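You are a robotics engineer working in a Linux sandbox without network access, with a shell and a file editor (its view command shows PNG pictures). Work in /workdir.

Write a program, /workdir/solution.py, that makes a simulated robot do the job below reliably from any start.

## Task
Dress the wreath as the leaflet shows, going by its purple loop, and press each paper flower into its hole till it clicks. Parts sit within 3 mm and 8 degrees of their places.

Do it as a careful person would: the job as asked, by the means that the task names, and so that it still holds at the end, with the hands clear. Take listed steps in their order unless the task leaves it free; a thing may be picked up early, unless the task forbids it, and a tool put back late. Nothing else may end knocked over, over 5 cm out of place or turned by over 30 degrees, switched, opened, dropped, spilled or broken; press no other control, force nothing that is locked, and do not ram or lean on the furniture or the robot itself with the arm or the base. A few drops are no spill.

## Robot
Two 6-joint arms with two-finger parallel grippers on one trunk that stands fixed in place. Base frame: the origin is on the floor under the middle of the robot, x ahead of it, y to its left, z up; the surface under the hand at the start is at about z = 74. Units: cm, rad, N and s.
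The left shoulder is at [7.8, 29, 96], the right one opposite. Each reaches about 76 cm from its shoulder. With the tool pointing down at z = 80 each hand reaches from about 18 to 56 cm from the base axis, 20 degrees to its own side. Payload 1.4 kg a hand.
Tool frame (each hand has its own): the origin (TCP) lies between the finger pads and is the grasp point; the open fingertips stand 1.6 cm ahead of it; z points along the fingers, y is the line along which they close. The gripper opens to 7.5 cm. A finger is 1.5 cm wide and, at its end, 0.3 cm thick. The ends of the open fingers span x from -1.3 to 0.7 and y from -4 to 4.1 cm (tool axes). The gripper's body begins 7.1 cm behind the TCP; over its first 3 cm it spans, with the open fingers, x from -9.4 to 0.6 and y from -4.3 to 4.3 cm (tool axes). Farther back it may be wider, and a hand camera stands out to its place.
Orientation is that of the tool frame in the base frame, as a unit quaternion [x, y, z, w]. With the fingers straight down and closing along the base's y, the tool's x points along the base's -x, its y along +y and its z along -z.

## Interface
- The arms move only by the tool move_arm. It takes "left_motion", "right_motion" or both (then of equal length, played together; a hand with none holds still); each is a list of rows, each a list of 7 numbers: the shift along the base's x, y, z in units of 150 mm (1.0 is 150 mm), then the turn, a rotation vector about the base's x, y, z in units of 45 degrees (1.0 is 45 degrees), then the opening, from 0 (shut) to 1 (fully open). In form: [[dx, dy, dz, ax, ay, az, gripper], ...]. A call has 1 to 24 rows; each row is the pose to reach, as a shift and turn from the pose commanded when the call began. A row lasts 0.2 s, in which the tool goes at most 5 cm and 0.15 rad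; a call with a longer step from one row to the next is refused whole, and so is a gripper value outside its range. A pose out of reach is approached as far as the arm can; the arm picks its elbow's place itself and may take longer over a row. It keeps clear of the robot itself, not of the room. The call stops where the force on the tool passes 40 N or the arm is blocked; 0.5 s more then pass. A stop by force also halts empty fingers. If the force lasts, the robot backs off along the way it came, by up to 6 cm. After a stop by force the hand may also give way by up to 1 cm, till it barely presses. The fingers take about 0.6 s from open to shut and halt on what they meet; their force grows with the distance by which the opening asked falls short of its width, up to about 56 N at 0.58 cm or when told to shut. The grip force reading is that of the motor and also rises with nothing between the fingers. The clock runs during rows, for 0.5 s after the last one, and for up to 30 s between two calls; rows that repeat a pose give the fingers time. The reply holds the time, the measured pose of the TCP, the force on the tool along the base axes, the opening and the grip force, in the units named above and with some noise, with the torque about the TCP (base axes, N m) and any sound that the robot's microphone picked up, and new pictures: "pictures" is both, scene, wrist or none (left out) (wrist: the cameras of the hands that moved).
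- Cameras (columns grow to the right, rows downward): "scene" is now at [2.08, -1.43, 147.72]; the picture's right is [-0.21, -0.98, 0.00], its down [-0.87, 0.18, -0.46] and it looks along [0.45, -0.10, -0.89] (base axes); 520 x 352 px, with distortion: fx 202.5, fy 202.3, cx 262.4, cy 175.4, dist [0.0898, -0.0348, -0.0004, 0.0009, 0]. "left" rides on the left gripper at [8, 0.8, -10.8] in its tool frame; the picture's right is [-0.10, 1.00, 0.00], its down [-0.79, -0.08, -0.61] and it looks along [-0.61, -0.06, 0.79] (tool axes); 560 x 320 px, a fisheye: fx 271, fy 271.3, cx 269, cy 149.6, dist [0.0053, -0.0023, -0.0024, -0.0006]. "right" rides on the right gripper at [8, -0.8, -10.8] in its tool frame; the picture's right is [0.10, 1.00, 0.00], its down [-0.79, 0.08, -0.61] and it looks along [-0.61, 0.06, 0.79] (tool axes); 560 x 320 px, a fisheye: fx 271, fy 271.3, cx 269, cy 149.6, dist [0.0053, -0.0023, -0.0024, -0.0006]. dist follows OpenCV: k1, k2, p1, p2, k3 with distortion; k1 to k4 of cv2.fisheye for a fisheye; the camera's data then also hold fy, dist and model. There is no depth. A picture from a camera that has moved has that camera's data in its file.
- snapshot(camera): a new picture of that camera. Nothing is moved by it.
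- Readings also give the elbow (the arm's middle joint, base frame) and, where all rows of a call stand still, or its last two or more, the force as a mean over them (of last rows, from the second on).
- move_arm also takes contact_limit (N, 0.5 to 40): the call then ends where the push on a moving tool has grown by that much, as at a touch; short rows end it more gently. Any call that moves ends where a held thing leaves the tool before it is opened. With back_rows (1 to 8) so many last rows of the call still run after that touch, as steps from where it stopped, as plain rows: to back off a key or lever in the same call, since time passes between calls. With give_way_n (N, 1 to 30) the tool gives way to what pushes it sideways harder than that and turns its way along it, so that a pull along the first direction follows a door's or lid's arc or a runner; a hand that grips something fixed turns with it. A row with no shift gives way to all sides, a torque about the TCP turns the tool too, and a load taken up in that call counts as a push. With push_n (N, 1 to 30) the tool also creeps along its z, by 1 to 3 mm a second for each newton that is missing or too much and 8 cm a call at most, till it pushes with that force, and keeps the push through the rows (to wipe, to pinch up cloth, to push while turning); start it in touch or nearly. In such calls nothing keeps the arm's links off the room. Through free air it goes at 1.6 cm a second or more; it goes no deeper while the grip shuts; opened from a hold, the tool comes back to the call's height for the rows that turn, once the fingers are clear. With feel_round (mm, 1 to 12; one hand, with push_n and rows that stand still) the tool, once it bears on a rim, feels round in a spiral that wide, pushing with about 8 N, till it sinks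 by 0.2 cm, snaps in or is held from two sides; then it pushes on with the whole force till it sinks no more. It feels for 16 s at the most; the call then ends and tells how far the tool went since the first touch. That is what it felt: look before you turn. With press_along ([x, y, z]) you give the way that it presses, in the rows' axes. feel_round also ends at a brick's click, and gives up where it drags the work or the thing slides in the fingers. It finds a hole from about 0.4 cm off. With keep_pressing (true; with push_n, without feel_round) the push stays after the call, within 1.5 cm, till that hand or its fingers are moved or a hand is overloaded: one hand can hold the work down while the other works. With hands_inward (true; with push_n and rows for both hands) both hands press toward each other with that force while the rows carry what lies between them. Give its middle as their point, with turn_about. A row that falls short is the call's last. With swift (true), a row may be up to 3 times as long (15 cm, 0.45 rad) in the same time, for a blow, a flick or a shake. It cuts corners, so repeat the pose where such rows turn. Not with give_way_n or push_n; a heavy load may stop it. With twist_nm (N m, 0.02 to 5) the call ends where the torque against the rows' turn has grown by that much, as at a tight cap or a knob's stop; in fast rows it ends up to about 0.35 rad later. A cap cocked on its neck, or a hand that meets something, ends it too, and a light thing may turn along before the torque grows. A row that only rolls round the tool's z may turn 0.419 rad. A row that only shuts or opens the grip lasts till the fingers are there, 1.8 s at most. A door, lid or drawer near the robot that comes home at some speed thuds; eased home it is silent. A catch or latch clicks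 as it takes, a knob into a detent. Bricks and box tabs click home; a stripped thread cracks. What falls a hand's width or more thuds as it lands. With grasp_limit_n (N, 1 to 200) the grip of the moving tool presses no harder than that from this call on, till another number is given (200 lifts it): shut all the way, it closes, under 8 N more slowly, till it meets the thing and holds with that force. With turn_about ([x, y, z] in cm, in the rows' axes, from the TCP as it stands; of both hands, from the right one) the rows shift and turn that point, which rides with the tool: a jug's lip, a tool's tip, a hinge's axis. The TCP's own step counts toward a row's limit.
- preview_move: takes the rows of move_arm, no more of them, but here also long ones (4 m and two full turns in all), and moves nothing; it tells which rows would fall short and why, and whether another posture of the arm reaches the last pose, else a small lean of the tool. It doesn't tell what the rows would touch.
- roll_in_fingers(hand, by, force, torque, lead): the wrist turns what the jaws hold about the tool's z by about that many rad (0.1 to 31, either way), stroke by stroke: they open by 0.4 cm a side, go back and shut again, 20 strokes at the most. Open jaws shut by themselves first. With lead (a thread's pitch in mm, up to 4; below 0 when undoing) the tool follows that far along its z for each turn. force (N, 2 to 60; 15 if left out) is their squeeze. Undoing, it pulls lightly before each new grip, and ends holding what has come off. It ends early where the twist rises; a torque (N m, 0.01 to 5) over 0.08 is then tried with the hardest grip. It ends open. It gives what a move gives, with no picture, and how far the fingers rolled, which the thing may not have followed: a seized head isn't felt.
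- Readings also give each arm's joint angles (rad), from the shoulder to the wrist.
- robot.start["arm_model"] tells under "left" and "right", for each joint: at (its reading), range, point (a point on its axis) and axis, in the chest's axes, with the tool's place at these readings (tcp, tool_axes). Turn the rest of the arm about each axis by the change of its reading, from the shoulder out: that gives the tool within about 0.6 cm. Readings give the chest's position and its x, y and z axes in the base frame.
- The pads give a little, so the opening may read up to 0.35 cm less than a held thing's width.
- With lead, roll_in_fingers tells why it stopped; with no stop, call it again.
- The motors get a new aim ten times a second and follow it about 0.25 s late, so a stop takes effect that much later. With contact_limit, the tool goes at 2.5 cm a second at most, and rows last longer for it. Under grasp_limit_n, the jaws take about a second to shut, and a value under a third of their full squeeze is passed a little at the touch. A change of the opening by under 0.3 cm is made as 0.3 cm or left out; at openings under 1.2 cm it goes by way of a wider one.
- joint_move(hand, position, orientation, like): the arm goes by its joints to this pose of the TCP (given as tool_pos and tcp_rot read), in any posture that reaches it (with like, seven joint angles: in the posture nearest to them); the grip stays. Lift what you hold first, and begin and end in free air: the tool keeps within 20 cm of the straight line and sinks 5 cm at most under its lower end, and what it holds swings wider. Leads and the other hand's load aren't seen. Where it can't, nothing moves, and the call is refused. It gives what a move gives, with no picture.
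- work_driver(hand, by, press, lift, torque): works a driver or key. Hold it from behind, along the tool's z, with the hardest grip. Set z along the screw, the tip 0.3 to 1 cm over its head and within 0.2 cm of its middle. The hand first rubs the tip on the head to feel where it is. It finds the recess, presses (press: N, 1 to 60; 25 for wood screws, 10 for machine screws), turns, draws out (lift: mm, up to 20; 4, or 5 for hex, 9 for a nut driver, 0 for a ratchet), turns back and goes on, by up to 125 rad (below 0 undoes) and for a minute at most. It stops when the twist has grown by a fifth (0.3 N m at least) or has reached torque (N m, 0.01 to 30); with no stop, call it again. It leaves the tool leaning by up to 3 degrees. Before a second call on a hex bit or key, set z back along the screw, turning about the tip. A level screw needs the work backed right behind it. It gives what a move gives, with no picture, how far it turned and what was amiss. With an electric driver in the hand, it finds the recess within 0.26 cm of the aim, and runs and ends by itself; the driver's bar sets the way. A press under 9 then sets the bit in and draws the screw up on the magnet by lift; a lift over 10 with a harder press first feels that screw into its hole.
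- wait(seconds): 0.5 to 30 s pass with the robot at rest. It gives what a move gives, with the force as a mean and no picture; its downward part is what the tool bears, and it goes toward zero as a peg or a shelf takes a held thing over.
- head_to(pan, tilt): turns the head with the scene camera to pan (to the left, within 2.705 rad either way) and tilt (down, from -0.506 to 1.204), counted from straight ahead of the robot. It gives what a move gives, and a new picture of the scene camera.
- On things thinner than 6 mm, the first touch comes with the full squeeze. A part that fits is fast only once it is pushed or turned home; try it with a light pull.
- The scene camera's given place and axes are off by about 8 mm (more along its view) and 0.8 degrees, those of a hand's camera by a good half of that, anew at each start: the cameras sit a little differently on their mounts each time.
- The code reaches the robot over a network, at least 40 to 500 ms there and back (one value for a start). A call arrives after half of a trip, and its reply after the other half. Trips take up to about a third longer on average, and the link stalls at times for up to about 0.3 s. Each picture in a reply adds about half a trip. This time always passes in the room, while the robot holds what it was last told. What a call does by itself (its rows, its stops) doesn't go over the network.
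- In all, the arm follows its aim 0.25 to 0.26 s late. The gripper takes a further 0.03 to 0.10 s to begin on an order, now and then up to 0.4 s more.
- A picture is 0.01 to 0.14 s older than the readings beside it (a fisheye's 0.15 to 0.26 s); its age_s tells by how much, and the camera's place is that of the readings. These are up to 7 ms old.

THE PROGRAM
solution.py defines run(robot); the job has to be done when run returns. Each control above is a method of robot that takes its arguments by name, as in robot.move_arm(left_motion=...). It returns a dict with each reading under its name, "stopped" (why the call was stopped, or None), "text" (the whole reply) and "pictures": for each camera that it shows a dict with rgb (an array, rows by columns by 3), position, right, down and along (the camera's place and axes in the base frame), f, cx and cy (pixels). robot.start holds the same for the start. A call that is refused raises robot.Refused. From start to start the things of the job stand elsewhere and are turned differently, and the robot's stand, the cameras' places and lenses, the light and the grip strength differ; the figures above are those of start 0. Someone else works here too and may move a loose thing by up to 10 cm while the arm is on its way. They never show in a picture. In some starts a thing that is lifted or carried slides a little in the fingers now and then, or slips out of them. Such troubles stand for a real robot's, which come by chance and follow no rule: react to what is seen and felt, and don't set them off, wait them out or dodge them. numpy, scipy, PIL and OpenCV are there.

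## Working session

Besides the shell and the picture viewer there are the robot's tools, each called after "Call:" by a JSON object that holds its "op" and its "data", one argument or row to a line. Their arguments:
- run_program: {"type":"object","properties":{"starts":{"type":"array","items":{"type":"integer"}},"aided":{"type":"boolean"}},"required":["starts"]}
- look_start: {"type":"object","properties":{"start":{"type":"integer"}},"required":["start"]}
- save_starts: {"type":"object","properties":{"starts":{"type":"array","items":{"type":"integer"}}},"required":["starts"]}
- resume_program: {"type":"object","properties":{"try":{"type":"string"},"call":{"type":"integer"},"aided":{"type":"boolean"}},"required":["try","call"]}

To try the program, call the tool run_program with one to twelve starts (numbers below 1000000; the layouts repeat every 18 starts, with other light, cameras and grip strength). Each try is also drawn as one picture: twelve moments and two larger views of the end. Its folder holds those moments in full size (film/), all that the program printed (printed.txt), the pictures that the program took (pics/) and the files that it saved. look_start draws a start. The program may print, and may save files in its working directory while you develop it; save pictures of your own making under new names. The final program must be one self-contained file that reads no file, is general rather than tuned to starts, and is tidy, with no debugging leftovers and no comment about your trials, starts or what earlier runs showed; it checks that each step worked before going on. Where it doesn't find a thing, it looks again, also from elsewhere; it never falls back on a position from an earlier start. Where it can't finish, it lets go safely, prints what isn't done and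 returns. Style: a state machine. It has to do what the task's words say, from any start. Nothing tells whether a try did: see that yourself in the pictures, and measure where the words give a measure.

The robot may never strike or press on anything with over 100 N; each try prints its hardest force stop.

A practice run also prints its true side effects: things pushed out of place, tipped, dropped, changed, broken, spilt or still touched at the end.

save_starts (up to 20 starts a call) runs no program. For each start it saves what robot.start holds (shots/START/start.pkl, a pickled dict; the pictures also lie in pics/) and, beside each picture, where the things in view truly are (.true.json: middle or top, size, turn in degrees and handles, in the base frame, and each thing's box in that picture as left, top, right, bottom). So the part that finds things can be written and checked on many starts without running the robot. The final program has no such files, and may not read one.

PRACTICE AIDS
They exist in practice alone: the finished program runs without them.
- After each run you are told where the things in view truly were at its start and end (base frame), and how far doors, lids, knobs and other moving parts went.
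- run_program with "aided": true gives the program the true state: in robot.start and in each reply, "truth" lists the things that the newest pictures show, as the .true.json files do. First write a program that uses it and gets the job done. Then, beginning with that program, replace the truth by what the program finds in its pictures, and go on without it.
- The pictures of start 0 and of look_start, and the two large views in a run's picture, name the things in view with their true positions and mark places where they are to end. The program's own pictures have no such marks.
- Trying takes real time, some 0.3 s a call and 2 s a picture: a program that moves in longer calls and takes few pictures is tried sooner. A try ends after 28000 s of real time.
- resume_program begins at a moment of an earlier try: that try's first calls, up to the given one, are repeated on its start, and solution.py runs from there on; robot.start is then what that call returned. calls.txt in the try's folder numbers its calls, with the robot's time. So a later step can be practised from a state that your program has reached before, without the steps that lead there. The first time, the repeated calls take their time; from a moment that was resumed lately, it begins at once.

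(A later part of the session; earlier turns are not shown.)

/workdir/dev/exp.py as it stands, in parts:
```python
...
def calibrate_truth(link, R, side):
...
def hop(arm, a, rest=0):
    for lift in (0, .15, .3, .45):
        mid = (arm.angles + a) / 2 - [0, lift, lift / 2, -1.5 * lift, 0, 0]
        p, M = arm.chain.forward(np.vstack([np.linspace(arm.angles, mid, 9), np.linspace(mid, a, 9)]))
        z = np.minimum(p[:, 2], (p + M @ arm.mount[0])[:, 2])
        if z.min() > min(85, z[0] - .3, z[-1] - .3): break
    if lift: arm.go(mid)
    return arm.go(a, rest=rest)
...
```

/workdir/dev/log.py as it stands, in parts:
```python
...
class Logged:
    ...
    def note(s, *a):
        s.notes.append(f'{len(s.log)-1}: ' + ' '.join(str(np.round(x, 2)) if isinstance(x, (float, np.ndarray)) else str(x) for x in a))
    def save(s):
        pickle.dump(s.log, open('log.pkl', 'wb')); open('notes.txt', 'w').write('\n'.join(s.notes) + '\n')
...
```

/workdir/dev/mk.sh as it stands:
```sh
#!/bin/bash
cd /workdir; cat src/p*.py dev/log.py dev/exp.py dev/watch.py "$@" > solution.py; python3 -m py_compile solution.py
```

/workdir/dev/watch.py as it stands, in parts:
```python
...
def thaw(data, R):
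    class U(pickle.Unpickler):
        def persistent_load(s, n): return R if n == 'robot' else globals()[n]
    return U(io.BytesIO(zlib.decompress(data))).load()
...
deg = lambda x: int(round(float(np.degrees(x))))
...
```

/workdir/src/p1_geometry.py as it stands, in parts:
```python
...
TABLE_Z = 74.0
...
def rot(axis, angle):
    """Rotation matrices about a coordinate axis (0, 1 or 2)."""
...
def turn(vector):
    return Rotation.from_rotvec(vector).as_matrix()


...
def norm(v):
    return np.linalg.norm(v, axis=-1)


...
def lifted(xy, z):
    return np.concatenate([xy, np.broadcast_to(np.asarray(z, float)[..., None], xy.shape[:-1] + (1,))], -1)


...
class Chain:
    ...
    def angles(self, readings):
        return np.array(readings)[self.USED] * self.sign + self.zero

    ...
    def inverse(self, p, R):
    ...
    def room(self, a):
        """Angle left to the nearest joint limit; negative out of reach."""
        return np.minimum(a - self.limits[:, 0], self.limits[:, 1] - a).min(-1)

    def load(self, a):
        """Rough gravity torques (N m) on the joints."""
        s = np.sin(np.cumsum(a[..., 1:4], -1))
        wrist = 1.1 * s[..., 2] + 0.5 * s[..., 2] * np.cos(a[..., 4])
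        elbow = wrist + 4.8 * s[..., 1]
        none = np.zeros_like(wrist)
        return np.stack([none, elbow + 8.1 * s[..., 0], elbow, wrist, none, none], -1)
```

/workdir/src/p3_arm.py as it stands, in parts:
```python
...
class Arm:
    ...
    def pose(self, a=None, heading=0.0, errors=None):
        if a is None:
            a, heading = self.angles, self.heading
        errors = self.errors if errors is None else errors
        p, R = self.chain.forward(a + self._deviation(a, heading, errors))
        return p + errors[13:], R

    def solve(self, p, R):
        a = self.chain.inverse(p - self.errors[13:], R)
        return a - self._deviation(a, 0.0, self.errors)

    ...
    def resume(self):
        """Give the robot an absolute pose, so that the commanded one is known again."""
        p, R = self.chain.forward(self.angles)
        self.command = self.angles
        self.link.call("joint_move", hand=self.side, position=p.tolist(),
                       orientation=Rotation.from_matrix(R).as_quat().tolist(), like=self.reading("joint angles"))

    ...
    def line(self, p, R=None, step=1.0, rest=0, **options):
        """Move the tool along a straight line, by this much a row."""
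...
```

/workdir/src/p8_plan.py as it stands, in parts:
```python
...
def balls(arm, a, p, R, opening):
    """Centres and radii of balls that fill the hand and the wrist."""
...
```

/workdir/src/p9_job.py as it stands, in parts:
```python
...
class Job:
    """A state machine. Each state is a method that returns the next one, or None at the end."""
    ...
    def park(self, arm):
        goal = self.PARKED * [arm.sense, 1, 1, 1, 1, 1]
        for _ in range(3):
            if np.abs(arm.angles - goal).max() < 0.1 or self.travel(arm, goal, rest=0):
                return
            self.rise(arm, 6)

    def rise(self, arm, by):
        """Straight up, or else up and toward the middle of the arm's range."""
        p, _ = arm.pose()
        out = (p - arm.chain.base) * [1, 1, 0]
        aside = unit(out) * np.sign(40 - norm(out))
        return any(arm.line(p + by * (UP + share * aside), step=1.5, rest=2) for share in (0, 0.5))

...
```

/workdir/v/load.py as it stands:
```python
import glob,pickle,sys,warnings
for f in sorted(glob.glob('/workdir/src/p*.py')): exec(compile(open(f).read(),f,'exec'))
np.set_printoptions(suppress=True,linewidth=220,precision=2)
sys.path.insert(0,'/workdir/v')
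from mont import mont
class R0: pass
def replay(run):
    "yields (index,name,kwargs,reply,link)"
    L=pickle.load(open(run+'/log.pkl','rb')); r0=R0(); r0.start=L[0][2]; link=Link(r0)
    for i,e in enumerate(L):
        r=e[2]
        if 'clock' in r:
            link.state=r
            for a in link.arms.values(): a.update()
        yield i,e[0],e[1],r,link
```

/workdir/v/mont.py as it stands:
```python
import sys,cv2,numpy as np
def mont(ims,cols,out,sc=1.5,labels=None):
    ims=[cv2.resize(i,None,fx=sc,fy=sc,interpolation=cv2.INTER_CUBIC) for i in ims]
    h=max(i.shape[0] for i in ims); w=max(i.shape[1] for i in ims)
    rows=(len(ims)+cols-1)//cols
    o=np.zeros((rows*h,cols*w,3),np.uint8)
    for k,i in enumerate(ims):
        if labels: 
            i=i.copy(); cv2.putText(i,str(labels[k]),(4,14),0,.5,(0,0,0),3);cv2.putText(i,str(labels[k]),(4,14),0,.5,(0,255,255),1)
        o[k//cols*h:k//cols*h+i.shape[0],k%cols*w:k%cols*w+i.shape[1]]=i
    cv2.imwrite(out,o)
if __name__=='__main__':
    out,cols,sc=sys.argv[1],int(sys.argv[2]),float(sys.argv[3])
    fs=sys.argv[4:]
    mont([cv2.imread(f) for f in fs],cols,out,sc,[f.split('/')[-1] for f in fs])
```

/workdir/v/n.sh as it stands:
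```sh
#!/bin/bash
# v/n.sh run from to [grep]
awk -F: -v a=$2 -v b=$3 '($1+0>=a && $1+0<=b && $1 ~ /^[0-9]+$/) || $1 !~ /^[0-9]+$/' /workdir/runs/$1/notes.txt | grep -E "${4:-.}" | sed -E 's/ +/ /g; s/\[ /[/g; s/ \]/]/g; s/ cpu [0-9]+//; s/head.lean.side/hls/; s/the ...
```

```bash
cd /workdir; W=220 v/n.sh 022_start50 60 100; echo; W=220 v/n.sh 022_start50 765 790; echo;  W=220 v/n.sh 022_start39 730 755
```

```text
60: pattern True ring [40.53 -3.75 -0.01] shift [1.1 0.4 0.] order [3, 4, 5, 8, 11, 9, 10, 0, 7, 6, 1, 2, 14, 13, 12]
60: SURVEY clock 110.7 left hole None
61: seated 0 missing 0 ring [40.67 -3.73 -0.01] boards [36.96 -31.87 -0.01 36.66 25. -0.04]
61: INSPECT clock 110.7 right red [20. -33.5 76.8] ? tries 0 hole 3
67: fit t 179 [19.79 -35.2 75.51] slip [0.13 0.13 -0.13] like 0.93
67: locate True 2 red [19.9 -35.2 75.2] t180 az-102 tries 0.25 centre [19.9 -35.2 76.5] truth rose [20.4, -35.7, 76.3] t180
67: PLAN clock 135.7 right red [19.9 -35.2 75.2] t180 az-102 tries 0.25 hole 3
67: grasp left cost 21.42 hls [-107, 51, -6] [4.3 0.09 1.3] slant -129 skew 6 gap -0.36 7
67: grasp right cost 18.11 hls [15, -29, 2] [7.25 0.29 1.17] slant 151 skew -2 gap -0.03 10
67: SURVEY clock 135.7 right hole 3
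70: seated 0 missing 0 ring [40.52 -3.62 -0.01] boards [36.96 -31.87 -0.01 36.66 25.01 -0.04]
70: PLAN clock 142.9 right red [19.9 -35.2 75.2] t180 az-102 tries 1.25 hole 3
70: grasp left cost 20.97 hls [-105, 52, -8] [4.56 -0.04 1.29] slant -128 skew 8 gap -0.51 7
70: grasp right cost 15.72 hls [7, -32, 6] [7.49 -0.01 1.08] slant 148 skew -6 gap 0.04 10
70: INSPECT clock 142.9 right red [19.9 -35.2 75.2] t180 az-102 tries 1.25 hole 3
76: fit t 179 [19.87 -35.21 75.29] slip [0. -0.1 0.] like 0.96
76: locate True 2 red [19.8 -35.3 75.2] t180 az51 tries 1.5 centre [19.8 -35.3 76.5] truth rose [20.4, -35.7, 76.3] t180
76: PLAN clock 160.7 right red [19.8 -35.3 75.2] t180 az51 tries 1.5 hole 3
76: grasp left cost 21.94 hls [-105, 51, -6] [4.41 -0.09 0.99] slant -129 skew 6 gap -0.54 7
76: grasp right cost 16.21 hls [3, -33, 10] [6.68 -0.19 1.2] slant 147 skew -10 gap 0.02 9
76: TAKE clock 160.7 right red [19.8 -35.3 75.2] t180 az51 tries 1.5 hole 3
79: fit t 179 [19.82 -35.29 75.38] slip [-0.02 -0.03 -0.] like 0.9
79: locate True 3 red [19.8 -35.3 75.2] t180 az82 tries 1.5 centre [19.8 -35.3 76.5] truth rose [20.4, -35.7, 76.3] t180
79: grasp right cost 15.69 hls [8, -33, 10] [7.5 -0.09 1.29] slant 147 skew -10 gap 0.13 9
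81: !! move_arm stopped in row 11 (right hand): the force on the tool passed its limit at 40 N (the readings are from after the stop);  []
83: SURVEY clock 183.2 right red [19.8 -35.3 75.2] ? tries 2.5 hole 3
86: seated 0 missing 0 ring [40.51 -3.63 -0.01] boards [36.96 -31.87 -0.01 36.66 25.01 -0.04]
86: ghost red [64.8 -68.2 76.8] ? tries 0
86: INSPECT clock 187.8 left red [30. 39.5 76.8] ? tries 0 hole 3
92: fit t 59 [29.31 39.84 75.71] slip [0.03 -0.01 0.] like 1.02
92: locate True 2 red [29.3 39.8 75.8] t63 az-106 tries 0.25 centre [29.6 40.9 75.2] truth rose [29.7, 40.8, 75.2] t63
92: PLAN clock 202.2 left red [29.3 39.8 75.8] t63 az-106 tries 0.25 hole 3
92: grasp left cost 2.45 hls [-116, -28, -8] [5.78 0.41 0.61] slant 34 skew 5 gap 0.29 4
92: grasp right cost 15.65 hls [132, 49, -40] [4.92 0.26 1.25] slant 20 skew 17 gap -0.67 44
92: TAKE clock 202.2 left red [29.3 39.8 75.8] t63 az-106 tries 0.25 hole 3
95: fit t 60 [29.48 39.76 75.62] slip [0.07 -0.05 -0.01] like 1.02
95: locate True 3 red [29.6 39.7 75.7] t63 az-106 tries 0.25 centre [29.9 40.8 75.2] truth rose [29.7, 40.8, 75.2] t63
95: grasp left cost 2.67 hls [-116, -29, -8] [5.4 0.29 0.66] slant 33 skew 5 gap 0.19 4
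98: fit t 65 [29.29 39.75 75.89] slip [-0.22 0.06 0.05] like 1.0
98: locate True 4 red [29.1 39.8 75.9] t63 az-104 tries 0.25 centre [29.3 40.9 75.3] truth rose [28.9, 41.0, 75.2] t63
98: lastlook True kin [0.18 0.33 0.49] seen [-0.1 -0.51 -0.12] waist [-0.07 0.11 1.04] clear 1.0 elbow 2.48

765: hold waist [-0.3 -0. 0.92] slant 139 skew 0 tip [1.98 0.02 -1.73] -> waist [-0.28 0.2 0.9] slant 139 skew 1 tip [2. 0.15 -1.76] o 4.59 tilt 178 [27.8 -53.6 84.] truth peony [28.7, -53.6, 83.3] t177
765: insertion 1 314.67 heading 328 neighbours True False
765: LAY_DOWN clock 1754.5 right pink [29.3 -52. 75.8] t180 az-168 tries 1.75 hole 1
765: lay 6.51 [29.24 -52.75 76.54] tilt 109 az 43
771: SURVEY clock 1776.7 right pink [29.2 -52.8 76.5] t109 az43 tries 2.0 hole 1
774: seated 10 missing 0 ring [41.03 -3.29 -0.02] boards [36.67 25.04 -0.05 36.96 -31.88 -0.01]
774: ghost red [64.2 -67.5 76.8] ? tries 0
774: INSPECT clock 1781.9 right pink [31. -49.5 76.8] ? tries 0 hole 1
780: fit t 176 [31.33 -51.3 75.97] slip [0.04 0.07 -0.07] like 0.96
780: locate True 2 pink [31.3 -51.4 75.7] t180 az14 tries 0.25 centre [31.3 -51.4 76.7] truth peony [32.4, -51.5, 76.5] t180
780: PLAN clock 1794.3 right pink [31.3 -51.4 75.7] t180 az14 tries 0.25 hole 1
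780: grasp left cost 79.2 hls [-89, 60, 19] [6.92 -0.09 0.7] slant -120 skew -19 gap -3.9 44
780: grasp right cost 10.63 hls [-164, -41, 0] [7.5 -0.03 0.61] slant 139 skew 0 gap 0.82 1
780: TAKE clock 1794.3 right pink [31.3 -51.4 75.7] t180 az14 tries 0.25 hole 1
783: fit t 176 [31.36 -51.51 75.99] slip [0.03 -0.07 0.] like 0.96
783: locate True 3 pink [31.4 -51.6 75.7] t180 az-7 tries 0.25 centre [31.4 -51.6 76.7] truth peony [32.4, -51.5, 76.5] t180
783: grasp right cost 10.67 hls [-168, -40, 0] [7.5 0. 0.64] slant 140 skew 0 gap 0.81 1
785: !! move_arm stopped in row 12 (right hand): the force on the tool passed its limit at 40 N (the readings are from after the stop);  []
787: SURVEY clock 1815.7 right pink [31.4 -51.6 75.7] ? tries 1.25 hole 1
790: seated 10 missing 0 ring [41.06 -3.29 -0.02] boards [36.66 25.07 -0.05 36.96 -31.87 -0.01]
790: ghost red [64. -67.8 76.8] ? tries 0
790: INSPECT clock 1820.7 right pink [31. -49.5 76.8] ? tries 1.25 hole 1

732: seated 9 missing 0 ring [42.7 7.21 0.01] boards [41.23 -20.5 0.07 42.25 36.25 -0.]
732: ghost red [66. -58. 76.8] ? tries 0
732: INSPECT clock 1700.0 right red [66. -58. 76.8] ? tries 0 hole 14
735: locate False 1 red [66. -58. 76.8] ? tries 0.25 centre [66. -58. 76.8] truth rose [36.6, -38.4, 75.2] t63
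735: SURVEY clock 1709.0 right red [66. -58. 76.8] ? tries 0.25 hole 14
738: seated 9 missing 0 ring [42.7 7.19 0.01] boards [41.22 -20.5 0.07 42.25 36.25 -0.]
738: INSPECT clock 1716.8 right red [23. -20. 76.8] ? tries 0 hole 14
744: fit t 178 [23.76 -20.71 75.3] slip [0. -0.09 -0.08] like 0.89
744: locate True 2 red [23.8 -20.8 75.2] t180 az23 tries 0.25 centre [23.8 -20.8 76.4] truth rose [24.0, -20.7, 76.3] t180
744: PLAN clock 1733.3 right red [23.8 -20.8 75.2] t180 az23 tries 0.25 hole 14
744: grasp left cost 13.9 hls [-141, 48, 4] [6. 0.04 1.07] slant -132 skew -4 gap 0.02 7
744: grasp right cost 14.51 hls [85, 50, 4] [5.59 -0.46 0.94] slant -130 skew -4 gap 0.01 18
744: TAKE clock 1733.3 right red [23.8 -20.8 75.2] t180 az23 tries 0.25 hole 14
747: fit t 178 [23.79 -20.61 74.89] slip [0.01 -0.01 -0.02] like 0.88
747: locate True 3 red [23.8 -20.7 74.9] t180 az-43 tries 0.25 centre [23.8 -20.7 76.2] truth rose [24.0, -20.7, 76.3] t180
747: grasp right cost 15.86 hls [84, 48, 2] [5.25 -0.3 1.16] slant -132 skew -2 gap -0.02 18
749: !! move_arm stopped in row 12 (right hand): the force on the tool passed its limit at 40 N (the readings are from after the stop);  []
751: SURVEY clock 1755.2 right red [23.8 -20.7 74.9] ? tries 1.25 hole 14
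754: seated 9 missing 0 ring [42.58 7.23 0.01] boards [41.22 -20.5 0.07 42.25 36.25 -0.]
754: INSPECT clock 1764.1 right red [22.5 -19.8 76.8] ? tries 1.25 hole 14
```

```bash
cd /workdir; cat > v/h1.py <<'E'
exec(open('/workdir/v/rr.py').read())
for name,i in (('022_start50',81),('022_start50',785),('022_start39',749),('022_start45',624)):
    d='/workdir/runs/'+name
    L=pickle.load(open(d+'/log.pkl','rb')); fr=pickle.load(open(d+'/frozen.pkl','rb'))
    j=thaw([f for f in fr if f[0]<i][-1][2],None); n,k,r=L[i]; sd='left' if 'left_motion' in k else 'right'; arm=j.link.arms[sd]
    q=i-1
    while not (L[q][0]=='joint_move' and L[q][1]['hand']==sd): q-=1
    p,M=np.array(L[q][1]['position']),Rotation.from_quat(L[q][1]['orientation']).as_matrix()
    for nn,kk,rr in L[q+1:i]:
        if sd+'_motion' in kk: m=np.array(kk[sd+'_motion'][-1]); p,M=p+15*m[:3],turn(m[3:6]*np.pi/4)@M
    m=np.array(k[sd+'_motion']); P,MM=p+15*m[:,:3],turn(m[:,3:6]*np.pi/4)@M; A=arm.chain.inverse(P,MM)
    print(name,i,'errors',np.degrees(arm.errors[:6]).round(1),arm.errors[13:].round(2))
    for a in A[-5:]: print('  cmd',np.degrees(a).round(1),arm.pose(a)[0].round(2))
    a=arm.chain.angles(r[sd+'_joint angles']); print('  got',np.degrees(a).round(1),arm.pose(a)[0].round(2)); print('  limits',np.degrees(arm.chain.limits).round().tolist())
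    print(r['text'][:400])
    for ii in (i-2,i,i+2,i+3):
        T=[t for t in L[ii][2].get('truth',[]) if norm(np.array(t['centre'])-arm.pose(a)[0])<20]
        print('  ',ii,[(t['name'][:9],t['centre'],t.get('tilt')) for t in T])
E
python3 v/h1.py 2>&1 | cut -c1-420
```

```text
022_start50 81 errors [ 0.   0.   0.2  1.8  4.2 -2.3] [0.38 1.43 0.1 ]
  cmd [-14.8  40.7 108.9  64.4   1.  -21.8] [ 20.14 -35.56  77.27]
  cmd [-14.8  41.7 109.4  62.8   1.  -21.9] [ 19.93 -35.54  76.62]
  cmd [-14.9  42.8 109.8  61.3   1.1 -21.9] [ 19.72 -35.52  75.97]
  cmd [-14.9  42.8 109.8  61.3   1.1 -21.9] [ 19.72 -35.52  75.97]
  cmd [-14.9  42.8 109.8  61.3   1.1 -21.9] [ 19.72 -35.52  75.97]
  got [-13.8  39.4 108.2  67.3  -0.4 -21.5] [ 20.32 -34.91  78.34]
  limits [[-148.0, 173.0], [-88.0, 118.0], [9.0, 161.0], [-74.0, 102.0], [-88.0, 88.0], [-118.0, 118.0]]
clock: 179.8
left_tool_pos: [14.13, 54.29, 102.14]
left_tcp_rot: [-0.575, 0.809, 0.071, 0.097]
left_wrist_force: [1.1, 0.0, -0.1]
left_wrist_torque: [0.01, 0.01, 0.0]
left_opening: 7.5
left_gripper_force: 0.0
left_joint angles: [-1.244, -0.101, 0.0, 1.744, 1.26, 1.571, -0.009]
left_elbow: [5.8, 29.39, 122.29]
right_tool_pos: [20.37, -35.1, 77.7]
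right_tcp_rot: [-0.063, 0.952, 0.094, -0.285]
right_
   79 [('chrysanth', [20.4, -21.6, 76.2], 0), ('rose head', [20.4, -35.7, 76.3], 180), ('peony hea', [23.2, -46.5, 76.5], 0), ('peony hea', [31.1, -42.1, 76.5], 0)]
   81 [('chrysanth', [20.4, -21.6, 76.2], 0), ('rose head', [20.4, -35.7, 76.3], 180), ('peony hea', [23.2, -46.5, 76.5], 0), ('peony hea', [30.5, -42.6, 76.8], 141)]
   83 [('chrysanth', [20.4, -21.6, 76.2], 0), ('rose head', [20.4, -35.7, 76.3], 180), ('peony hea', [23.2, -46.5, 76.5], 0), ('peony hea', [30.5, -40.7, 76.5], 180)]
   84 [('chrysanth', [20.4, -21.6, 76.2], 0), ('rose head', [20.4, -35.7, 76.3], 180), ('peony hea', [23.2, -46.5, 76.5], 0), ('peony hea', [30.5, -40.7, 76.5], 180)]
022_start50 785 errors [ 0.   0.   0.2  1.8  4.2 -2.3] [0.38 1.43 0.1 ]
  cmd [-67.7  35.4 120.6  13.2 -42.6 105.8] [ 30.99 -52.4   77.22]
  cmd [-67.2  36.9 120.6  11.3 -42.5 106.5] [ 31.23 -52.36  76.55]
  cmd [-66.8  38.4 120.4   9.5 -42.4 107.1] [ 31.47 -52.32  75.89]
  cmd [-66.8  38.4 120.4   9.5 -42.4 107.1] [ 31.47 -52.32  75.89]
  cmd [-66.8  38.4 120.4   9.5 -42.4 107.1] [ 31.47 -52.32  75.89]
  got [-67.6  36.6 121.7  11.2 -43.1 106.1] [ 30.93 -51.83  76.61]
  limits [[-148.0, 173.0], [-88.0, 118.0], [9.0, 161.0], [-74.0, 102.0], [-88.0, 88.0], [-118.0, 118.0]]
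clock: 1812.3
left_tool_pos: [14.24, 54.43, 102.21]
left_tcp_rot: [-0.58, 0.805, 0.075, 0.1]
left_wrist_force: [0.2, 0.6, 0.4]
left_mean force: [-0.12, -0.66, -0.07]
left_wrist_torque: [0.01, 0.01, -0.02]
left_opening: 4.62
left_gripper_force: 0.0
left_joint angles: [-1.243, -0.106, 0.0, 1.745, 1.251, 1.576, 0.005]
left_elbow: [5.72, 29.29, 122.3]
right_tool_pos: [31.34, -53.49, 77.61]
right_tcp_r
   783 [('rose head', [20.4, -35.7, 76.3], 180), ('peony hea', [32.4, -51.5, 76.5], 180)]
   785 [('rose head', [20.4, -35.7, 76.3], 180), ('peony hea', [32.4, -51.5, 76.5], 180)]
   787 [('rose head', [20.4, -35.7, 76.3], 180), ('peony hea', [32.4, -51.5, 76.5], 180)]
   788 [('rose head', [20.4, -35.7, 76.3], 180), ('peony hea', [32.4, -51.5, 76.5], 180)]
022_start39 749 errors [ 0.   0.2 -0.1 -0.   2.7 -1.3] [-0.27  0.74  0.03]
  cmd [ -7.4  13.3 145.1  26.7 -51.3 -90. ] [ 22.79 -21.82  76.71]
  cmd [ -6.5  15.2 145.7  23.2 -51.2 -88.6] [ 22.8  -21.56  76.08]
  cmd [ -5.5  17.2 146.2  19.5 -51.2 -87.1] [ 22.82 -21.31  75.45]
  cmd [ -5.5  17.2 146.2  19.5 -51.2 -87.1] [ 22.82 -21.31  75.45]
  cmd [ -5.5  17.2 146.2  19.5 -51.2 -87.1] [ 22.82 -21.31  75.45]
  got [ -6.5  15.7 145.7  22.6 -50.4 -88.4] [ 22.73 -21.78  75.79]
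  limits [[-148.0, 173.0], [-88.0, 118.0], [9.0, 161.0], [-74.0, 102.0], [-88.0, 88.0], [-118.0, 118.0]]
clock: 1751.7
left_tool_pos: [14.2, 54.34, 102.22]
left_tcp_rot: [-0.579, 0.806, 0.069, 0.099]
left_wrist_force: [0.3, 0.1, -0.2]
left_mean force: [0.31, -0.47, -0.55]
left_wrist_torque: [0.01, -0.04, 0.0]
left_opening: 6.9
left_gripper_force: 0.1
left_joint angles: [-1.248, -0.101, 0.0, 1.738, 1.262, 1.567, -0.002]
left_elbow: [5.81, 29.4, 122.3]
right_tool_pos: [22.52, -21.81, 76.15]
right_tcp_r
   747 [('rose head', [27.4, -33.6, 75.2], 63), ('rose head', [24.0, -20.7, 76.3], 180)]
   749 [('rose head', [27.4, -33.6, 75.2], 63), ('rose head', [23.6, -20.4, 76.3], 180)]
   751 [('rose head', [27.4, -33.6, 75.2], 63), ('rose head', [23.6, -20.4, 76.3], 180)]
   752 [('rose head', [27.4, -33.6, 75.2], 63), ('rose head', [23.6, -20.4, 76.3], 180)]
022_start45 624 errors [ 0.   0.5 -0.5 -3.5 -0.3 -2.7] [-1.55  0.62  0.19]
  cmd [-30.8  34.2 100.5  20.6  23.5  39.6] [39.39  5.05 77.62]
  cmd [-30.8  34.2 100.5  20.6  23.5  39.6] [39.39  5.05 77.62]
  cmd [-30.8  34.2 100.5  20.6  23.5  39.6] [39.39  5.05 77.62]
  got [-30.8  32.2  99.5  22.3  24.2  38.7] [39.68  4.52 79.31]
  limits [[-173.0, 148.0], [-88.0, 118.0], [9.0, 161.0], [-74.0, 102.0], [-88.0, 88.0], [-118.0, 118.0]]
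clock: 1369.2
left_tool_pos: [40.03, 4.71, 78.76]
left_tcp_rot: [0.581, 0.756, -0.189, 0.233]
left_wrist_force: [-1.2, 1.0, 3.0]
left_mean force: [-3.12, 2.53, 11.37]
left_wrist_torque: [-0.01, -0.06, -0.06]
left_opening: 4.81
left_gripper_force: 0.7
left_joint angles: [0.538, 0.562, 0.0, 1.977, 0.15, 1.148, -0.675]
left_elbow: [19.82, 21.81, 118.29]
right_tool_pos: [14.26, -54.4, 102.21]
right_tc
   622 [('leafy wre', [48.4, -12.9, 75.2], 0), ('peony hea', [27.6, 19.2, 75.5], 57), ('rose head', [52.9, 5.7, 75.2], 63), ('chrysanth', [37.5, -8.7, 76.7], 0), ('chrysanth', [39.3, 4.6, 84.5], 50)]
   624 [('leafy wre', [48.4, -12.9, 75.2], 0), ('peony hea', [27.6, 19.2, 75.5], 57), ('rose head', [52.9, 5.7, 75.2], 63), ('chrysanth', [37.5, -8.7, 76.7], 0), ('chrysanth', [39.6, 5.3, 79.0], 44)]
   626 [('leafy wre', [48.4, -12.9, 75.2], 0), ('peony hea', [27.6, 19.2, 75.5], 57), ('rose head', [52.9, 5.7, 75.2], 63), ('chrysanth', [37.5, -8.7, 76.7], 0), ('chrysanth', [36.2, 14.7, 76.3], 169)]
   627 [('leafy wre', [48.4, -12.9, 75.2], 0), ('peony hea', [27.6, 19.2, 75.5], 57), ('rose head', [52.9, 5.7, 75.2], 63), ('chrysanth', [37.5, -8.7, 76.7], 0), ('chrysanth', [36.6, 14.8, 76.2], 180)]
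```

```bash
cd /workdir; ls runs/022_start50 runs/022_start50/film; cat v/pics.py; python3 v/pics.py runs/022_start50 2 2 all 774 783 790 780
```

```text
runs/022_start50:
calls.txt
film
film.png
frozen.pkl
log.pkl
notes.txt
pics
printed.txt
solution.py
views.pkl

runs/022_start50/film:
00_0s.png
01_135s.png
02_406s.png
03_663s.png
04_995s.png
05_1235s.png
06_1499s.png
07_1894s.png
08_2303s.png
09_2501s.png
10_2704s.png
11_2839s.png
# python3 v/pics.py run cols scale crop(x0,y0,x1,y1|all) idx...
import sys,pickle,cv2
sys.path.insert(0,'/workdir/v')
from mont import mont
run,cols,sc,crop=sys.argv[1],int(sys.argv[2]),float(sys.argv[3]),sys.argv[4]
L=pickle.load(open(run+'/log.pkl','rb')); ims=[];lab=[]
idx=[]
for a in sys.argv[5:]:
    idx+=list(range(int(a.split('-')[0]),min(len(L),int(a.split('-')[1])+1))) if '-' in a else [int(a)]
for i in idx:
    for c,p in L[i][2].get('pictures',{}).items():
        im=p['rgb'][...,::-1]
        if crop!='all': x0,y0,x1,y1=map(int,crop.split(',')); im=im[y0:y1,x0:x1]
        ims.append(im.copy()); lab.append(f'{i}{c[0]}')
mont(ims,cols,'/workdir/v/a.png',sc,lab)
```

View /workdir/v/a.png

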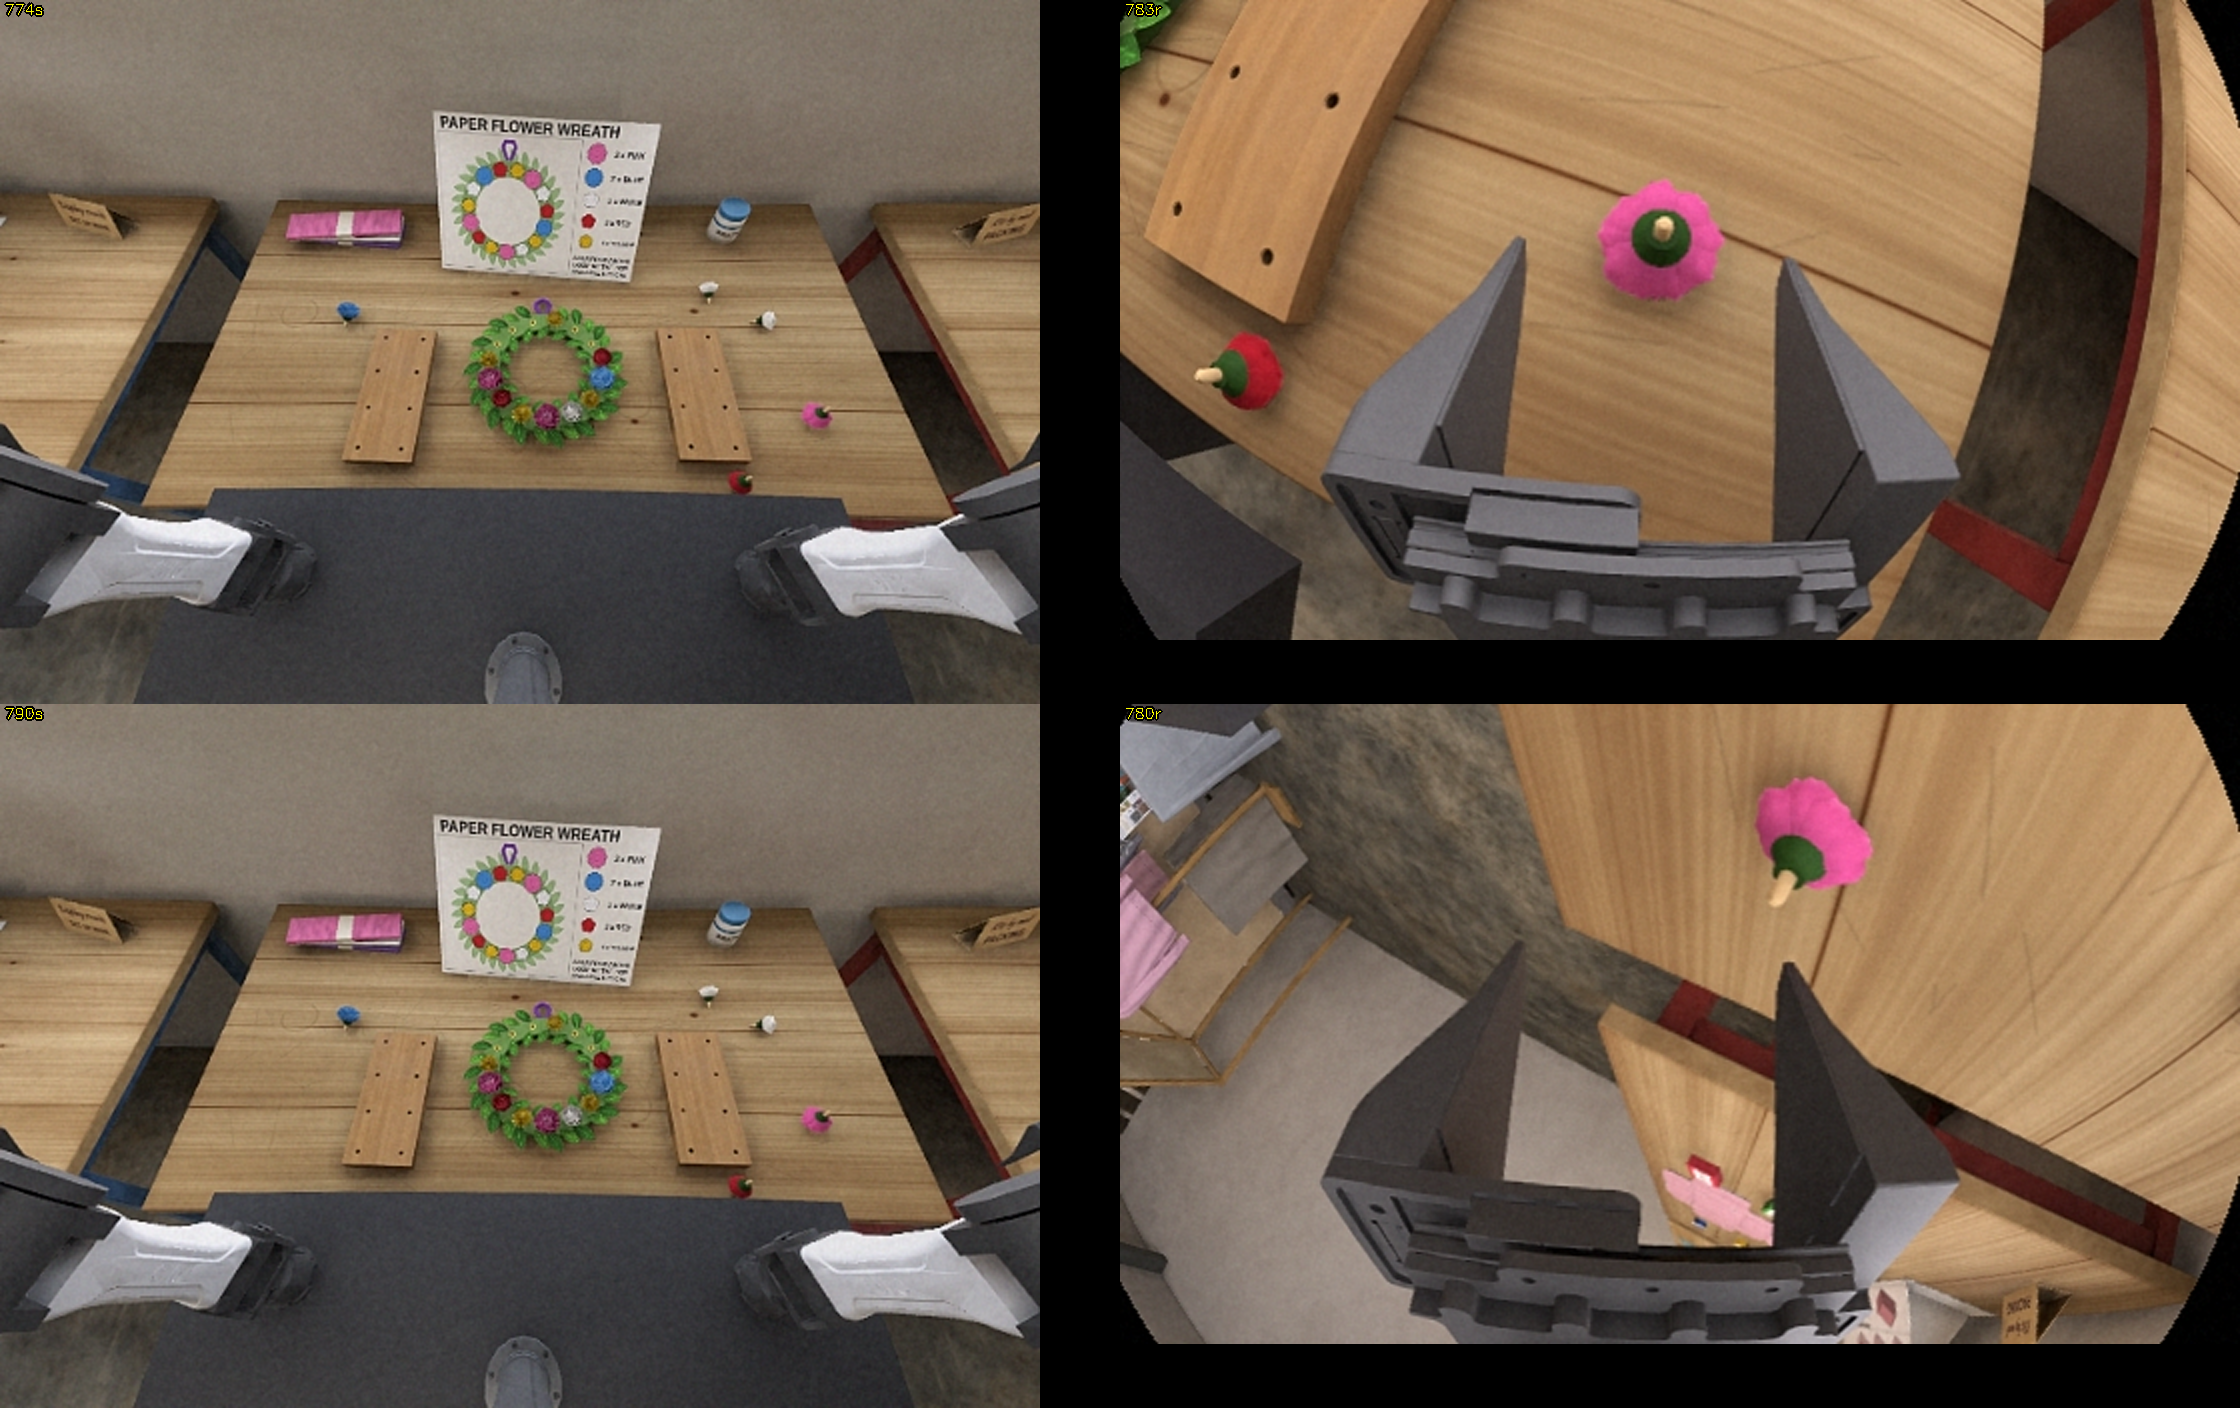

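```bash
cd /workdir; cat > dev/e15.py <<'E'
def run(robot):
    R = Logged(robot); job = Job(R); link = job.link
    try:
        for arm in job.arms: arm.resume(); park(link, arm.side)
        arm = link.arms['left']; calibrate_truth(link, R, 'left'); park(link, 'left')
        T = np.array([t['centre'] for t in R.start['truth'] if 'head' in t['name']]); R.note(T[T[:, 1] > 30])
        spot = np.array([36, 50.0])
        cases = [(l, 0, 7.5) for l in (0, -20, -30, -35, -40, -50, 30, 45, 55, 62)] + [(-40, 0, 4), (-50, 0, 4), (0, 25, 7.5), (0, -25, 7.5), (0, 45, 7.5), (0, -45, 7.5), (0, 45, 4), (0, -45, 4), (-30, 25, 7.5), (-30, -25, 7.5), (-30, 25, 4), (-30, -25, 4)]
        for lean, side, o in cases:
            H = np.radians(np.arange(0, 360, 5)); M = rot(2, H) @ rot(0, np.radians(side)) @ rot(1, np.pi - np.radians(lean))
            lo = arm.solve(lifted(spot, 75), M); hi = arm.solve(lifted(spot, 83), M)
            i = np.argmax(np.minimum(np.minimum(arm.chain.room(lo), arm.chain.room(hi)), .3) - .05 * norm(hi - arm.angles)); M = M[i]
            arm.grip = o / 7.5; hop(arm, arm.solve(lifted(spot, 85), M), rest=1); arm.resume()
            c, r = balls(arm, lo[i], lifted(spot, 0), M, o); model = -(c[:, 2] - r).min(); which = (c[:, 2] - r).argmin()
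            arm.line(lifted(spot, TABLE_Z + model + 4), M, rest=1)
            n = len(R.log); ok = arm.line(lifted(spot, TABLE_Z + model - 2), M, step=0.3, contact_limit=14)
            r = R.log[n][2]; a = arm.chain.angles(r['left_joint angles']); p, Q = arm.pose(a); c, rad = balls(arm, a, p, Q, o)
            print(lean, side, o, 'head', deg(H[i]), 'model', round(model, 2), which, 'tcp', (p[2] - TABLE_Z).round(2), 'gap', ((c[:, 2] - rad).min() - TABLE_Z).round(2), 'down', (-Q[2]).round(3), r['left_wrist_force'], (r['stopped'] or '')[:30])
            job.rise(arm, 6)
    except Exception: print(traceback.format_exc())
    R.save()
E
dev/mk.sh dev/e15.py
```

```text
(no output)
```

Call:
{"op": "run_program", "data": {
  "starts": [50,68],
  "aided": true
}}

```text
start 50: the program ran to its end; ended at 354 s after 146 calls; force stops 0; side effects: none; picture: runs/026_start50/film.png
truly, at the start (base frame, cm): leafy wreath ring middle [41.6, -3.5, 75.2], turned -89.0 degrees; peony head middle [21.5, 21.5, 76.5], turned 87.0 degrees; rose head middle [59.8, -38.4, 75.2], turned -177.0 degrees; chrysanthemum head middle [20.4, -21.6, 76.2], turned 100.0 degrees; hydrangea head middle [49.8, 36.5, 76.6], turned -52.0 degrees; rose head middle [20.4, -35.7, 76.3], turned 159.0 degrees; rose head middle [28.0, 15.0, 76.3], turned -99.0 degrees; peony head middle [23.2, -46.5, 76.5], turned -65.0 degrees; chrysanthemum head middle [60.6, 25.7, 76.2], turned 53.0 degrees; rose head middle [36.0, 39.3, 75.2], turned -92.0 degrees; hydrangea head middle [57.9, -27.2, 76.6], turned 47.0 degrees; rose head middle [52.8, -47.5, 75.2], turned 79.0 degrees; chrysanthemum head middle [42.7, 37.4, 76.2], turned -2.0 degrees; peony head middle [31.1,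 -42.1, 76.5], turned 177.0 degrees; rose head middle [29.7, 40.8, 75.2], turned 77.0 degrees; chrysanthemum head middle [47.0, 17.2, 76.2], turned 18.0 degrees
truly, at the end (base frame, cm): leafy wreath ring middle [41.6, -3.5, 75.2], turned -89.0 degrees; peony head middle [21.5, 21.5, 76.5], turned 87.0 degrees; rose head middle [59.8, -38.4, 75.2], turned -177.0 degrees; chrysanthemum head middle [20.4, -21.6, 76.2], turned 100.0 degrees; hydrangea head middle [49.8, 36.5, 76.6], turned -52.0 degrees; rose head middle [20.4, -35.7, 76.3], turned 159.0 degrees; rose head middle [28.0, 15.0, 76.3], turned -99.0 degrees; peony head middle [23.2, -46.5, 76.5], turned -65.0 degrees; chrysanthemum head middle [60.6, 25.7, 76.2], turned 53.0 degrees; rose head middle [34.0, 39.5, 75.2], turned -84.0 degrees; hydrangea head middle [57.9, -27.2, 76.6], turned 47.0 degrees; rose head middle [52.8, -47.5, 75.2], turned 79.0 degrees; chrysanthemum head middle [47.1, 32.6, 76.2], turned 87.0 degrees; peony head middle [31.1, -42.1, 76.5], turned 177.0 degrees; rose head middle [29.7, 40.8, 75.2], turned 77.0 degrees; chrysanthemum head middle [47.0, 17.2, 76.2], turned 18.0 degrees
0 0 7.5 head 30 model 1.6 0 tcp 1.43 gap -0.17 down [ 0. -0.  1.] [-0.9, -1.6, 13.3] 
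-20 0 7.5 head 345 model 1.62 1 tcp 1.52 gap -0.11 down [-0.36 -0.    0.93] [-7.2, -3.8, 10.0] 
-30 0 7.5 head 325 model 1.56 1 tcp 1.56 gap 0.01 down [-0.52  0.    0.86] [-6.3, -3.0, 11.3] 
-35 0 7.5 head 320 model 1.52 1 tcp 1.52 gap 0.0 down [-0.59  0.    0.8 ] [-6.0, -3.4, 12.3] 
-40 0 7.5 head 315 model 1.47 1 tcp 2.0 gap 0.5 down [-0.65  0.01  0.76] [-0.9, -1.5, 2.9] stopped in row 21 (left hand):
-50 0 7.5 head 310 model 2.31 40 tcp 4.11 gap 1.27 down [-0.79  0.01  0.61] [0.7, -1.0, 2.0] stopped in row 22 (left hand):
30 0 7.5 head 315 model 1.66 0 tcp 1.72 gap 0.03 down [0.51 0.01 0.86] [-1.1, -0.4, 2.9] stopped in row 21 (left hand):
45 0 7.5 head 320 model 1.54 0 tcp 1.62 gap 0.04 down [0.73 0.01 0.69] [-1.4, 0.3, 2.3] stopped in row 21 (left hand):
55 0 7.5 head 325 model 2.72 44 tcp 1.45 gap -1.26 down [ 0.82 -0.    0.57] [-3.2, -2.7, 10.4] 
62 0 7.5 head 325 model 4.49 44 tcp 3.19 gap -1.16 down [0.88 0.01 0.48] [-2.3, -1.5, 10.9] 
-40 0 4 head 285 model 1.47 1 tcp 5.27 gap 3.79 down [-0.66 -0.02  0.75] [0.2, -1.3, 2.5] stopped in row 11 (left hand):
-50 0 4 head 285 model 2.31 40 tcp 6.84 gap 4.09 down [-0.78  0.05  0.62] [2.4, -1.2, 2.0] stopped in row 11 (left hand):
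0 25 7.5 head 335 model 3.14 18 tcp 3.15 gap 0.02 down [-0.02 -0.42  0.91] [0.1, -2.2, 2.9] stopped in row 21 (left hand):
0 -25 7.5 head 35 model 3.14 0 tcp 2.87 gap -0.26 down [-0.    0.42  0.91] [-0.5, -0.6, 12.0] 
0 45 7.5 head 20 model 3.98 18 tcp 3.91 gap -0.12 down [-0.01 -0.72  0.69] [-2.4, -4.0, 13.3] 
0 -45 7.5 head 50 model 3.98 0 tcp 3.76 gap -0.26 down [-0.01  0.72  0.69] [-4.4, 1.3, 12.0] 
0 45 4 head 20 model 2.75 18 tcp 2.71 gap -0.06 down [-0.02 -0.73  0.68] [-7.7, -4.4, 12.1] 
0 -45 4 head 50 model 2.75 0 tcp 2.53 gap -0.24 down [-0.02  0.73  0.68] [-7.9, -4.7, 12.0] 
-30 25 7.5 head 345 model 3.1 19 tcp 3.14 gap 0.03 down [-0.46 -0.43  0.78] [-5.4, -2.2, 10.5] 
-30 -25 7.5 head 285 model 3.1 1 tcp 3.07 gap -0.05 down [-0.48  0.43  0.77] [-7.8, -3.9, 10.5] 
-30 25 4 head 325 model 2.36 19 tcp 2.43 gap 0.08 down [-0.49 -0.43  0.76] [-5.5, -5.4, 13.1] 
-30 -25 4 head 285 model 2.36 1 tcp 2.34 gap -0.03 down [-0.47  0.43  0.77] [-6.7, -4.2, 12.0]

start 68: the program ran to its end; ended at 331 s after 147 calls; force stops 0; side effects: none; picture: runs/026_start68/film.png
truly, at the start (base frame, cm): leafy wreath ring middle [41.6, -3.5, 75.2], turned -89.0 degrees; peony head middle [21.5, 21.5, 76.5], turned 87.0 degrees; rose head middle [59.8, -38.4, 75.2], turned -177.0 degrees; chrysanthemum head middle [20.4, -21.6, 76.2], turned 100.0 degrees; hydrangea head middle [49.8, 36.5, 76.6], turned -52.0 degrees; rose head middle [20.4, -35.7, 76.3], turned 159.0 degrees; rose head middle [28.0, 15.0, 76.3], turned -99.0 degrees; peony head middle [23.2, -46.5, 76.5], turned -65.0 degrees; chrysanthemum head middle [60.6, 25.7, 76.2], turned 53.0 degrees; rose head middle [36.0, 39.3, 75.2], turned -92.0 degrees; hydrangea head middle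 [57.9, -27.2, 76.6], turned 47.0 degrees; rose head middle [52.8, -47.5, 75.2], turned 79.0 degrees; chrysanthemum head middle [42.7, 37.4, 76.2], turned -2.0 degrees; peony head middle [31.1, -42.1, 76.5], turned 177.0 degrees; rose head middle [29.7, 40.8, 75.2], turned 77.0 degrees; chrysanthemum head middle [47.0, 17.2, 76.2], turned 18.0 degrees
truly, at the end (base frame, cm): leafy wreath ring middle [41.6, -3.5, 75.2], turned -89.0 degrees; peony head middle [21.5, 21.5, 76.5], turned 87.0 degrees; rose head middle [59.8, -38.4, 75.2], turned -177.0 degrees; chrysanthemum head middle [20.4, -21.6, 76.2], turned 100.0 degrees; hydrangea head middle [49.8, 36.5, 76.6], turned -52.0 degrees; rose head middle [20.4, -35.7, 76.3], turned 159.0 degrees; rose head middle [28.0, 15.0, 76.3], turned -99.0 degrees; peony head middle [23.2, -46.5, 76.5], turned -65.0 degrees; chrysanthemum head middle [60.6, 25.7, 76.2], turned 53.0 degrees; rose head middle [33.7, 39.7, 75.2], turned -96.0 degrees; hydrangea head middle [57.9, -27.2, 76.6], turned 47.0 degrees; rose head middle [52.8, -47.5, 75.2], turned 79.0 degrees; chrysanthemum head middle [47.1, 32.6, 76.2], turned 88.0 degrees; peony head middle [31.1, -42.1, 76.5], turned 177.0 degrees; rose head middle [29.7, 40.8, 75.2], turned 77.0 degrees; chrysanthemum head middle [47.0, 17.2, 76.2], turned 18.0 degrees
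0 0 7.5 head 30 model 1.6 0 tcp 1.35 gap -0.26 down [ 0. -0.  1.] [-0.9, -1.4, 13.1] 
-20 0 7.5 head 345 model 1.62 1 tcp 1.49 gap -0.14 down [-0.35 -0.    0.94] [-3.0, -1.3, 12.7] 
-30 0 7.5 head 325 model 1.56 1 tcp 1.5 gap -0.07 down [-0.51  0.    0.86] [-4.7, -2.2, 10.6] 
-35 0 7.5 head 320 model 1.52 1 tcp 1.47 gap -0.06 down [-0.59  0.01  0.81] [-5.6, -4.1, 10.7] 
-40 0 7.5 head 315 model 1.47 1 tcp 1.82 gap 0.3 down [-0.64  0.01  0.77] [0.5, -1.1, 1.8] stopped in row 21 (left hand):
-50 0 7.5 head 310 model 2.31 40 tcp 3.84 gap 1.24 down [-0.78  0.02  0.63] [6.2, 0.1, 0.2] stopped in row 21 (left hand):
30 0 7.5 head 315 model 1.66 0 tcp 1.63 gap -0.08 down [0.51 0.01 0.86] [-2.2, -0.6, 2.9] stopped in row 21 (left hand):
45 0 7.5 head 320 model 1.54 0 tcp 1.56 gap -0.01 down [0.73 0.01 0.69] [-1.2, 0.3, 2.4] stopped in row 21 (left hand):
55 0 7.5 head 325 model 2.72 44 tcp 1.35 gap -1.43 down [0.82 0.01 0.57] [-3.9, -1.1, 11.2] 
62 0 7.5 head 325 model 4.49 44 tcp 3.14 gap -1.23 down [0.88 0.01 0.48] [-1.1, 0.2, 9.6] 
-40 0 4 head 285 model 1.47 1 tcp 5.43 gap 3.97 down [-0.69  0.01  0.73] [-0.1, -0.7, 2.9] stopped in row 12 (left hand):
-50 0 4 head 285 model 2.31 40 tcp 7.05 gap 4.02 down [-0.8   0.05  0.6 ] [0.3, -1.5, 3.0] stopped in row 11 (left hand):
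0 25 7.5 head 335 model 3.14 18 tcp 3.07 gap -0.07 down [-0.02 -0.42  0.91] [0.9, -1.4, 3.2] stopped in row 21 (left hand):
0 -25 7.5 head 35 model 3.14 0 tcp 2.84 gap -0.29 down [-0.    0.42  0.91] [-2.6, -2.2, 12.6] 
0 45 7.5 head 20 model 3.98 18 tcp 3.88 gap -0.16 down [-0.02 -0.73  0.69] [0.3, -3.5, 11.9] 
0 -45 7.5 head 50 model 3.98 0 tcp 3.67 gap -0.36 down [-0.02  0.72  0.69] [-5.1, -2.3, 12.0] 
0 45 4 head 20 model 2.75 18 tcp 2.66 gap -0.11 down [-0.02 -0.73  0.69] [-5.9, -5.4, 12.5] 
0 -45 4 head 50 model 2.75 0 tcp 2.41 gap -0.35 down [-0.03  0.72  0.69] [-8.5, -3.8, 11.3] 
-30 25 7.5 head 345 model 3.1 19 tcp 3.09 gap 0.01 down [-0.47 -0.42  0.78] [-5.6, -3.1, 12.0] 
-30 -25 7.5 head 285 model 3.1 1 tcp 3.07 gap -0.07 down [-0.47  0.44  0.76] [-7.8, -3.5, 11.1] 
-30 25 4 head 325 model 2.36 19 tcp 2.54 gap 0.22 down [-0.5  -0.42  0.76] [0.4, -1.8, 2.0] stopped in row 21 (left hand):
-30 -25 4 head 285 model 2.36 1 tcp 2.29 gap -0.09 down [-0.47  0.44  0.77] [-6.3, -4.0, 12.0]
```

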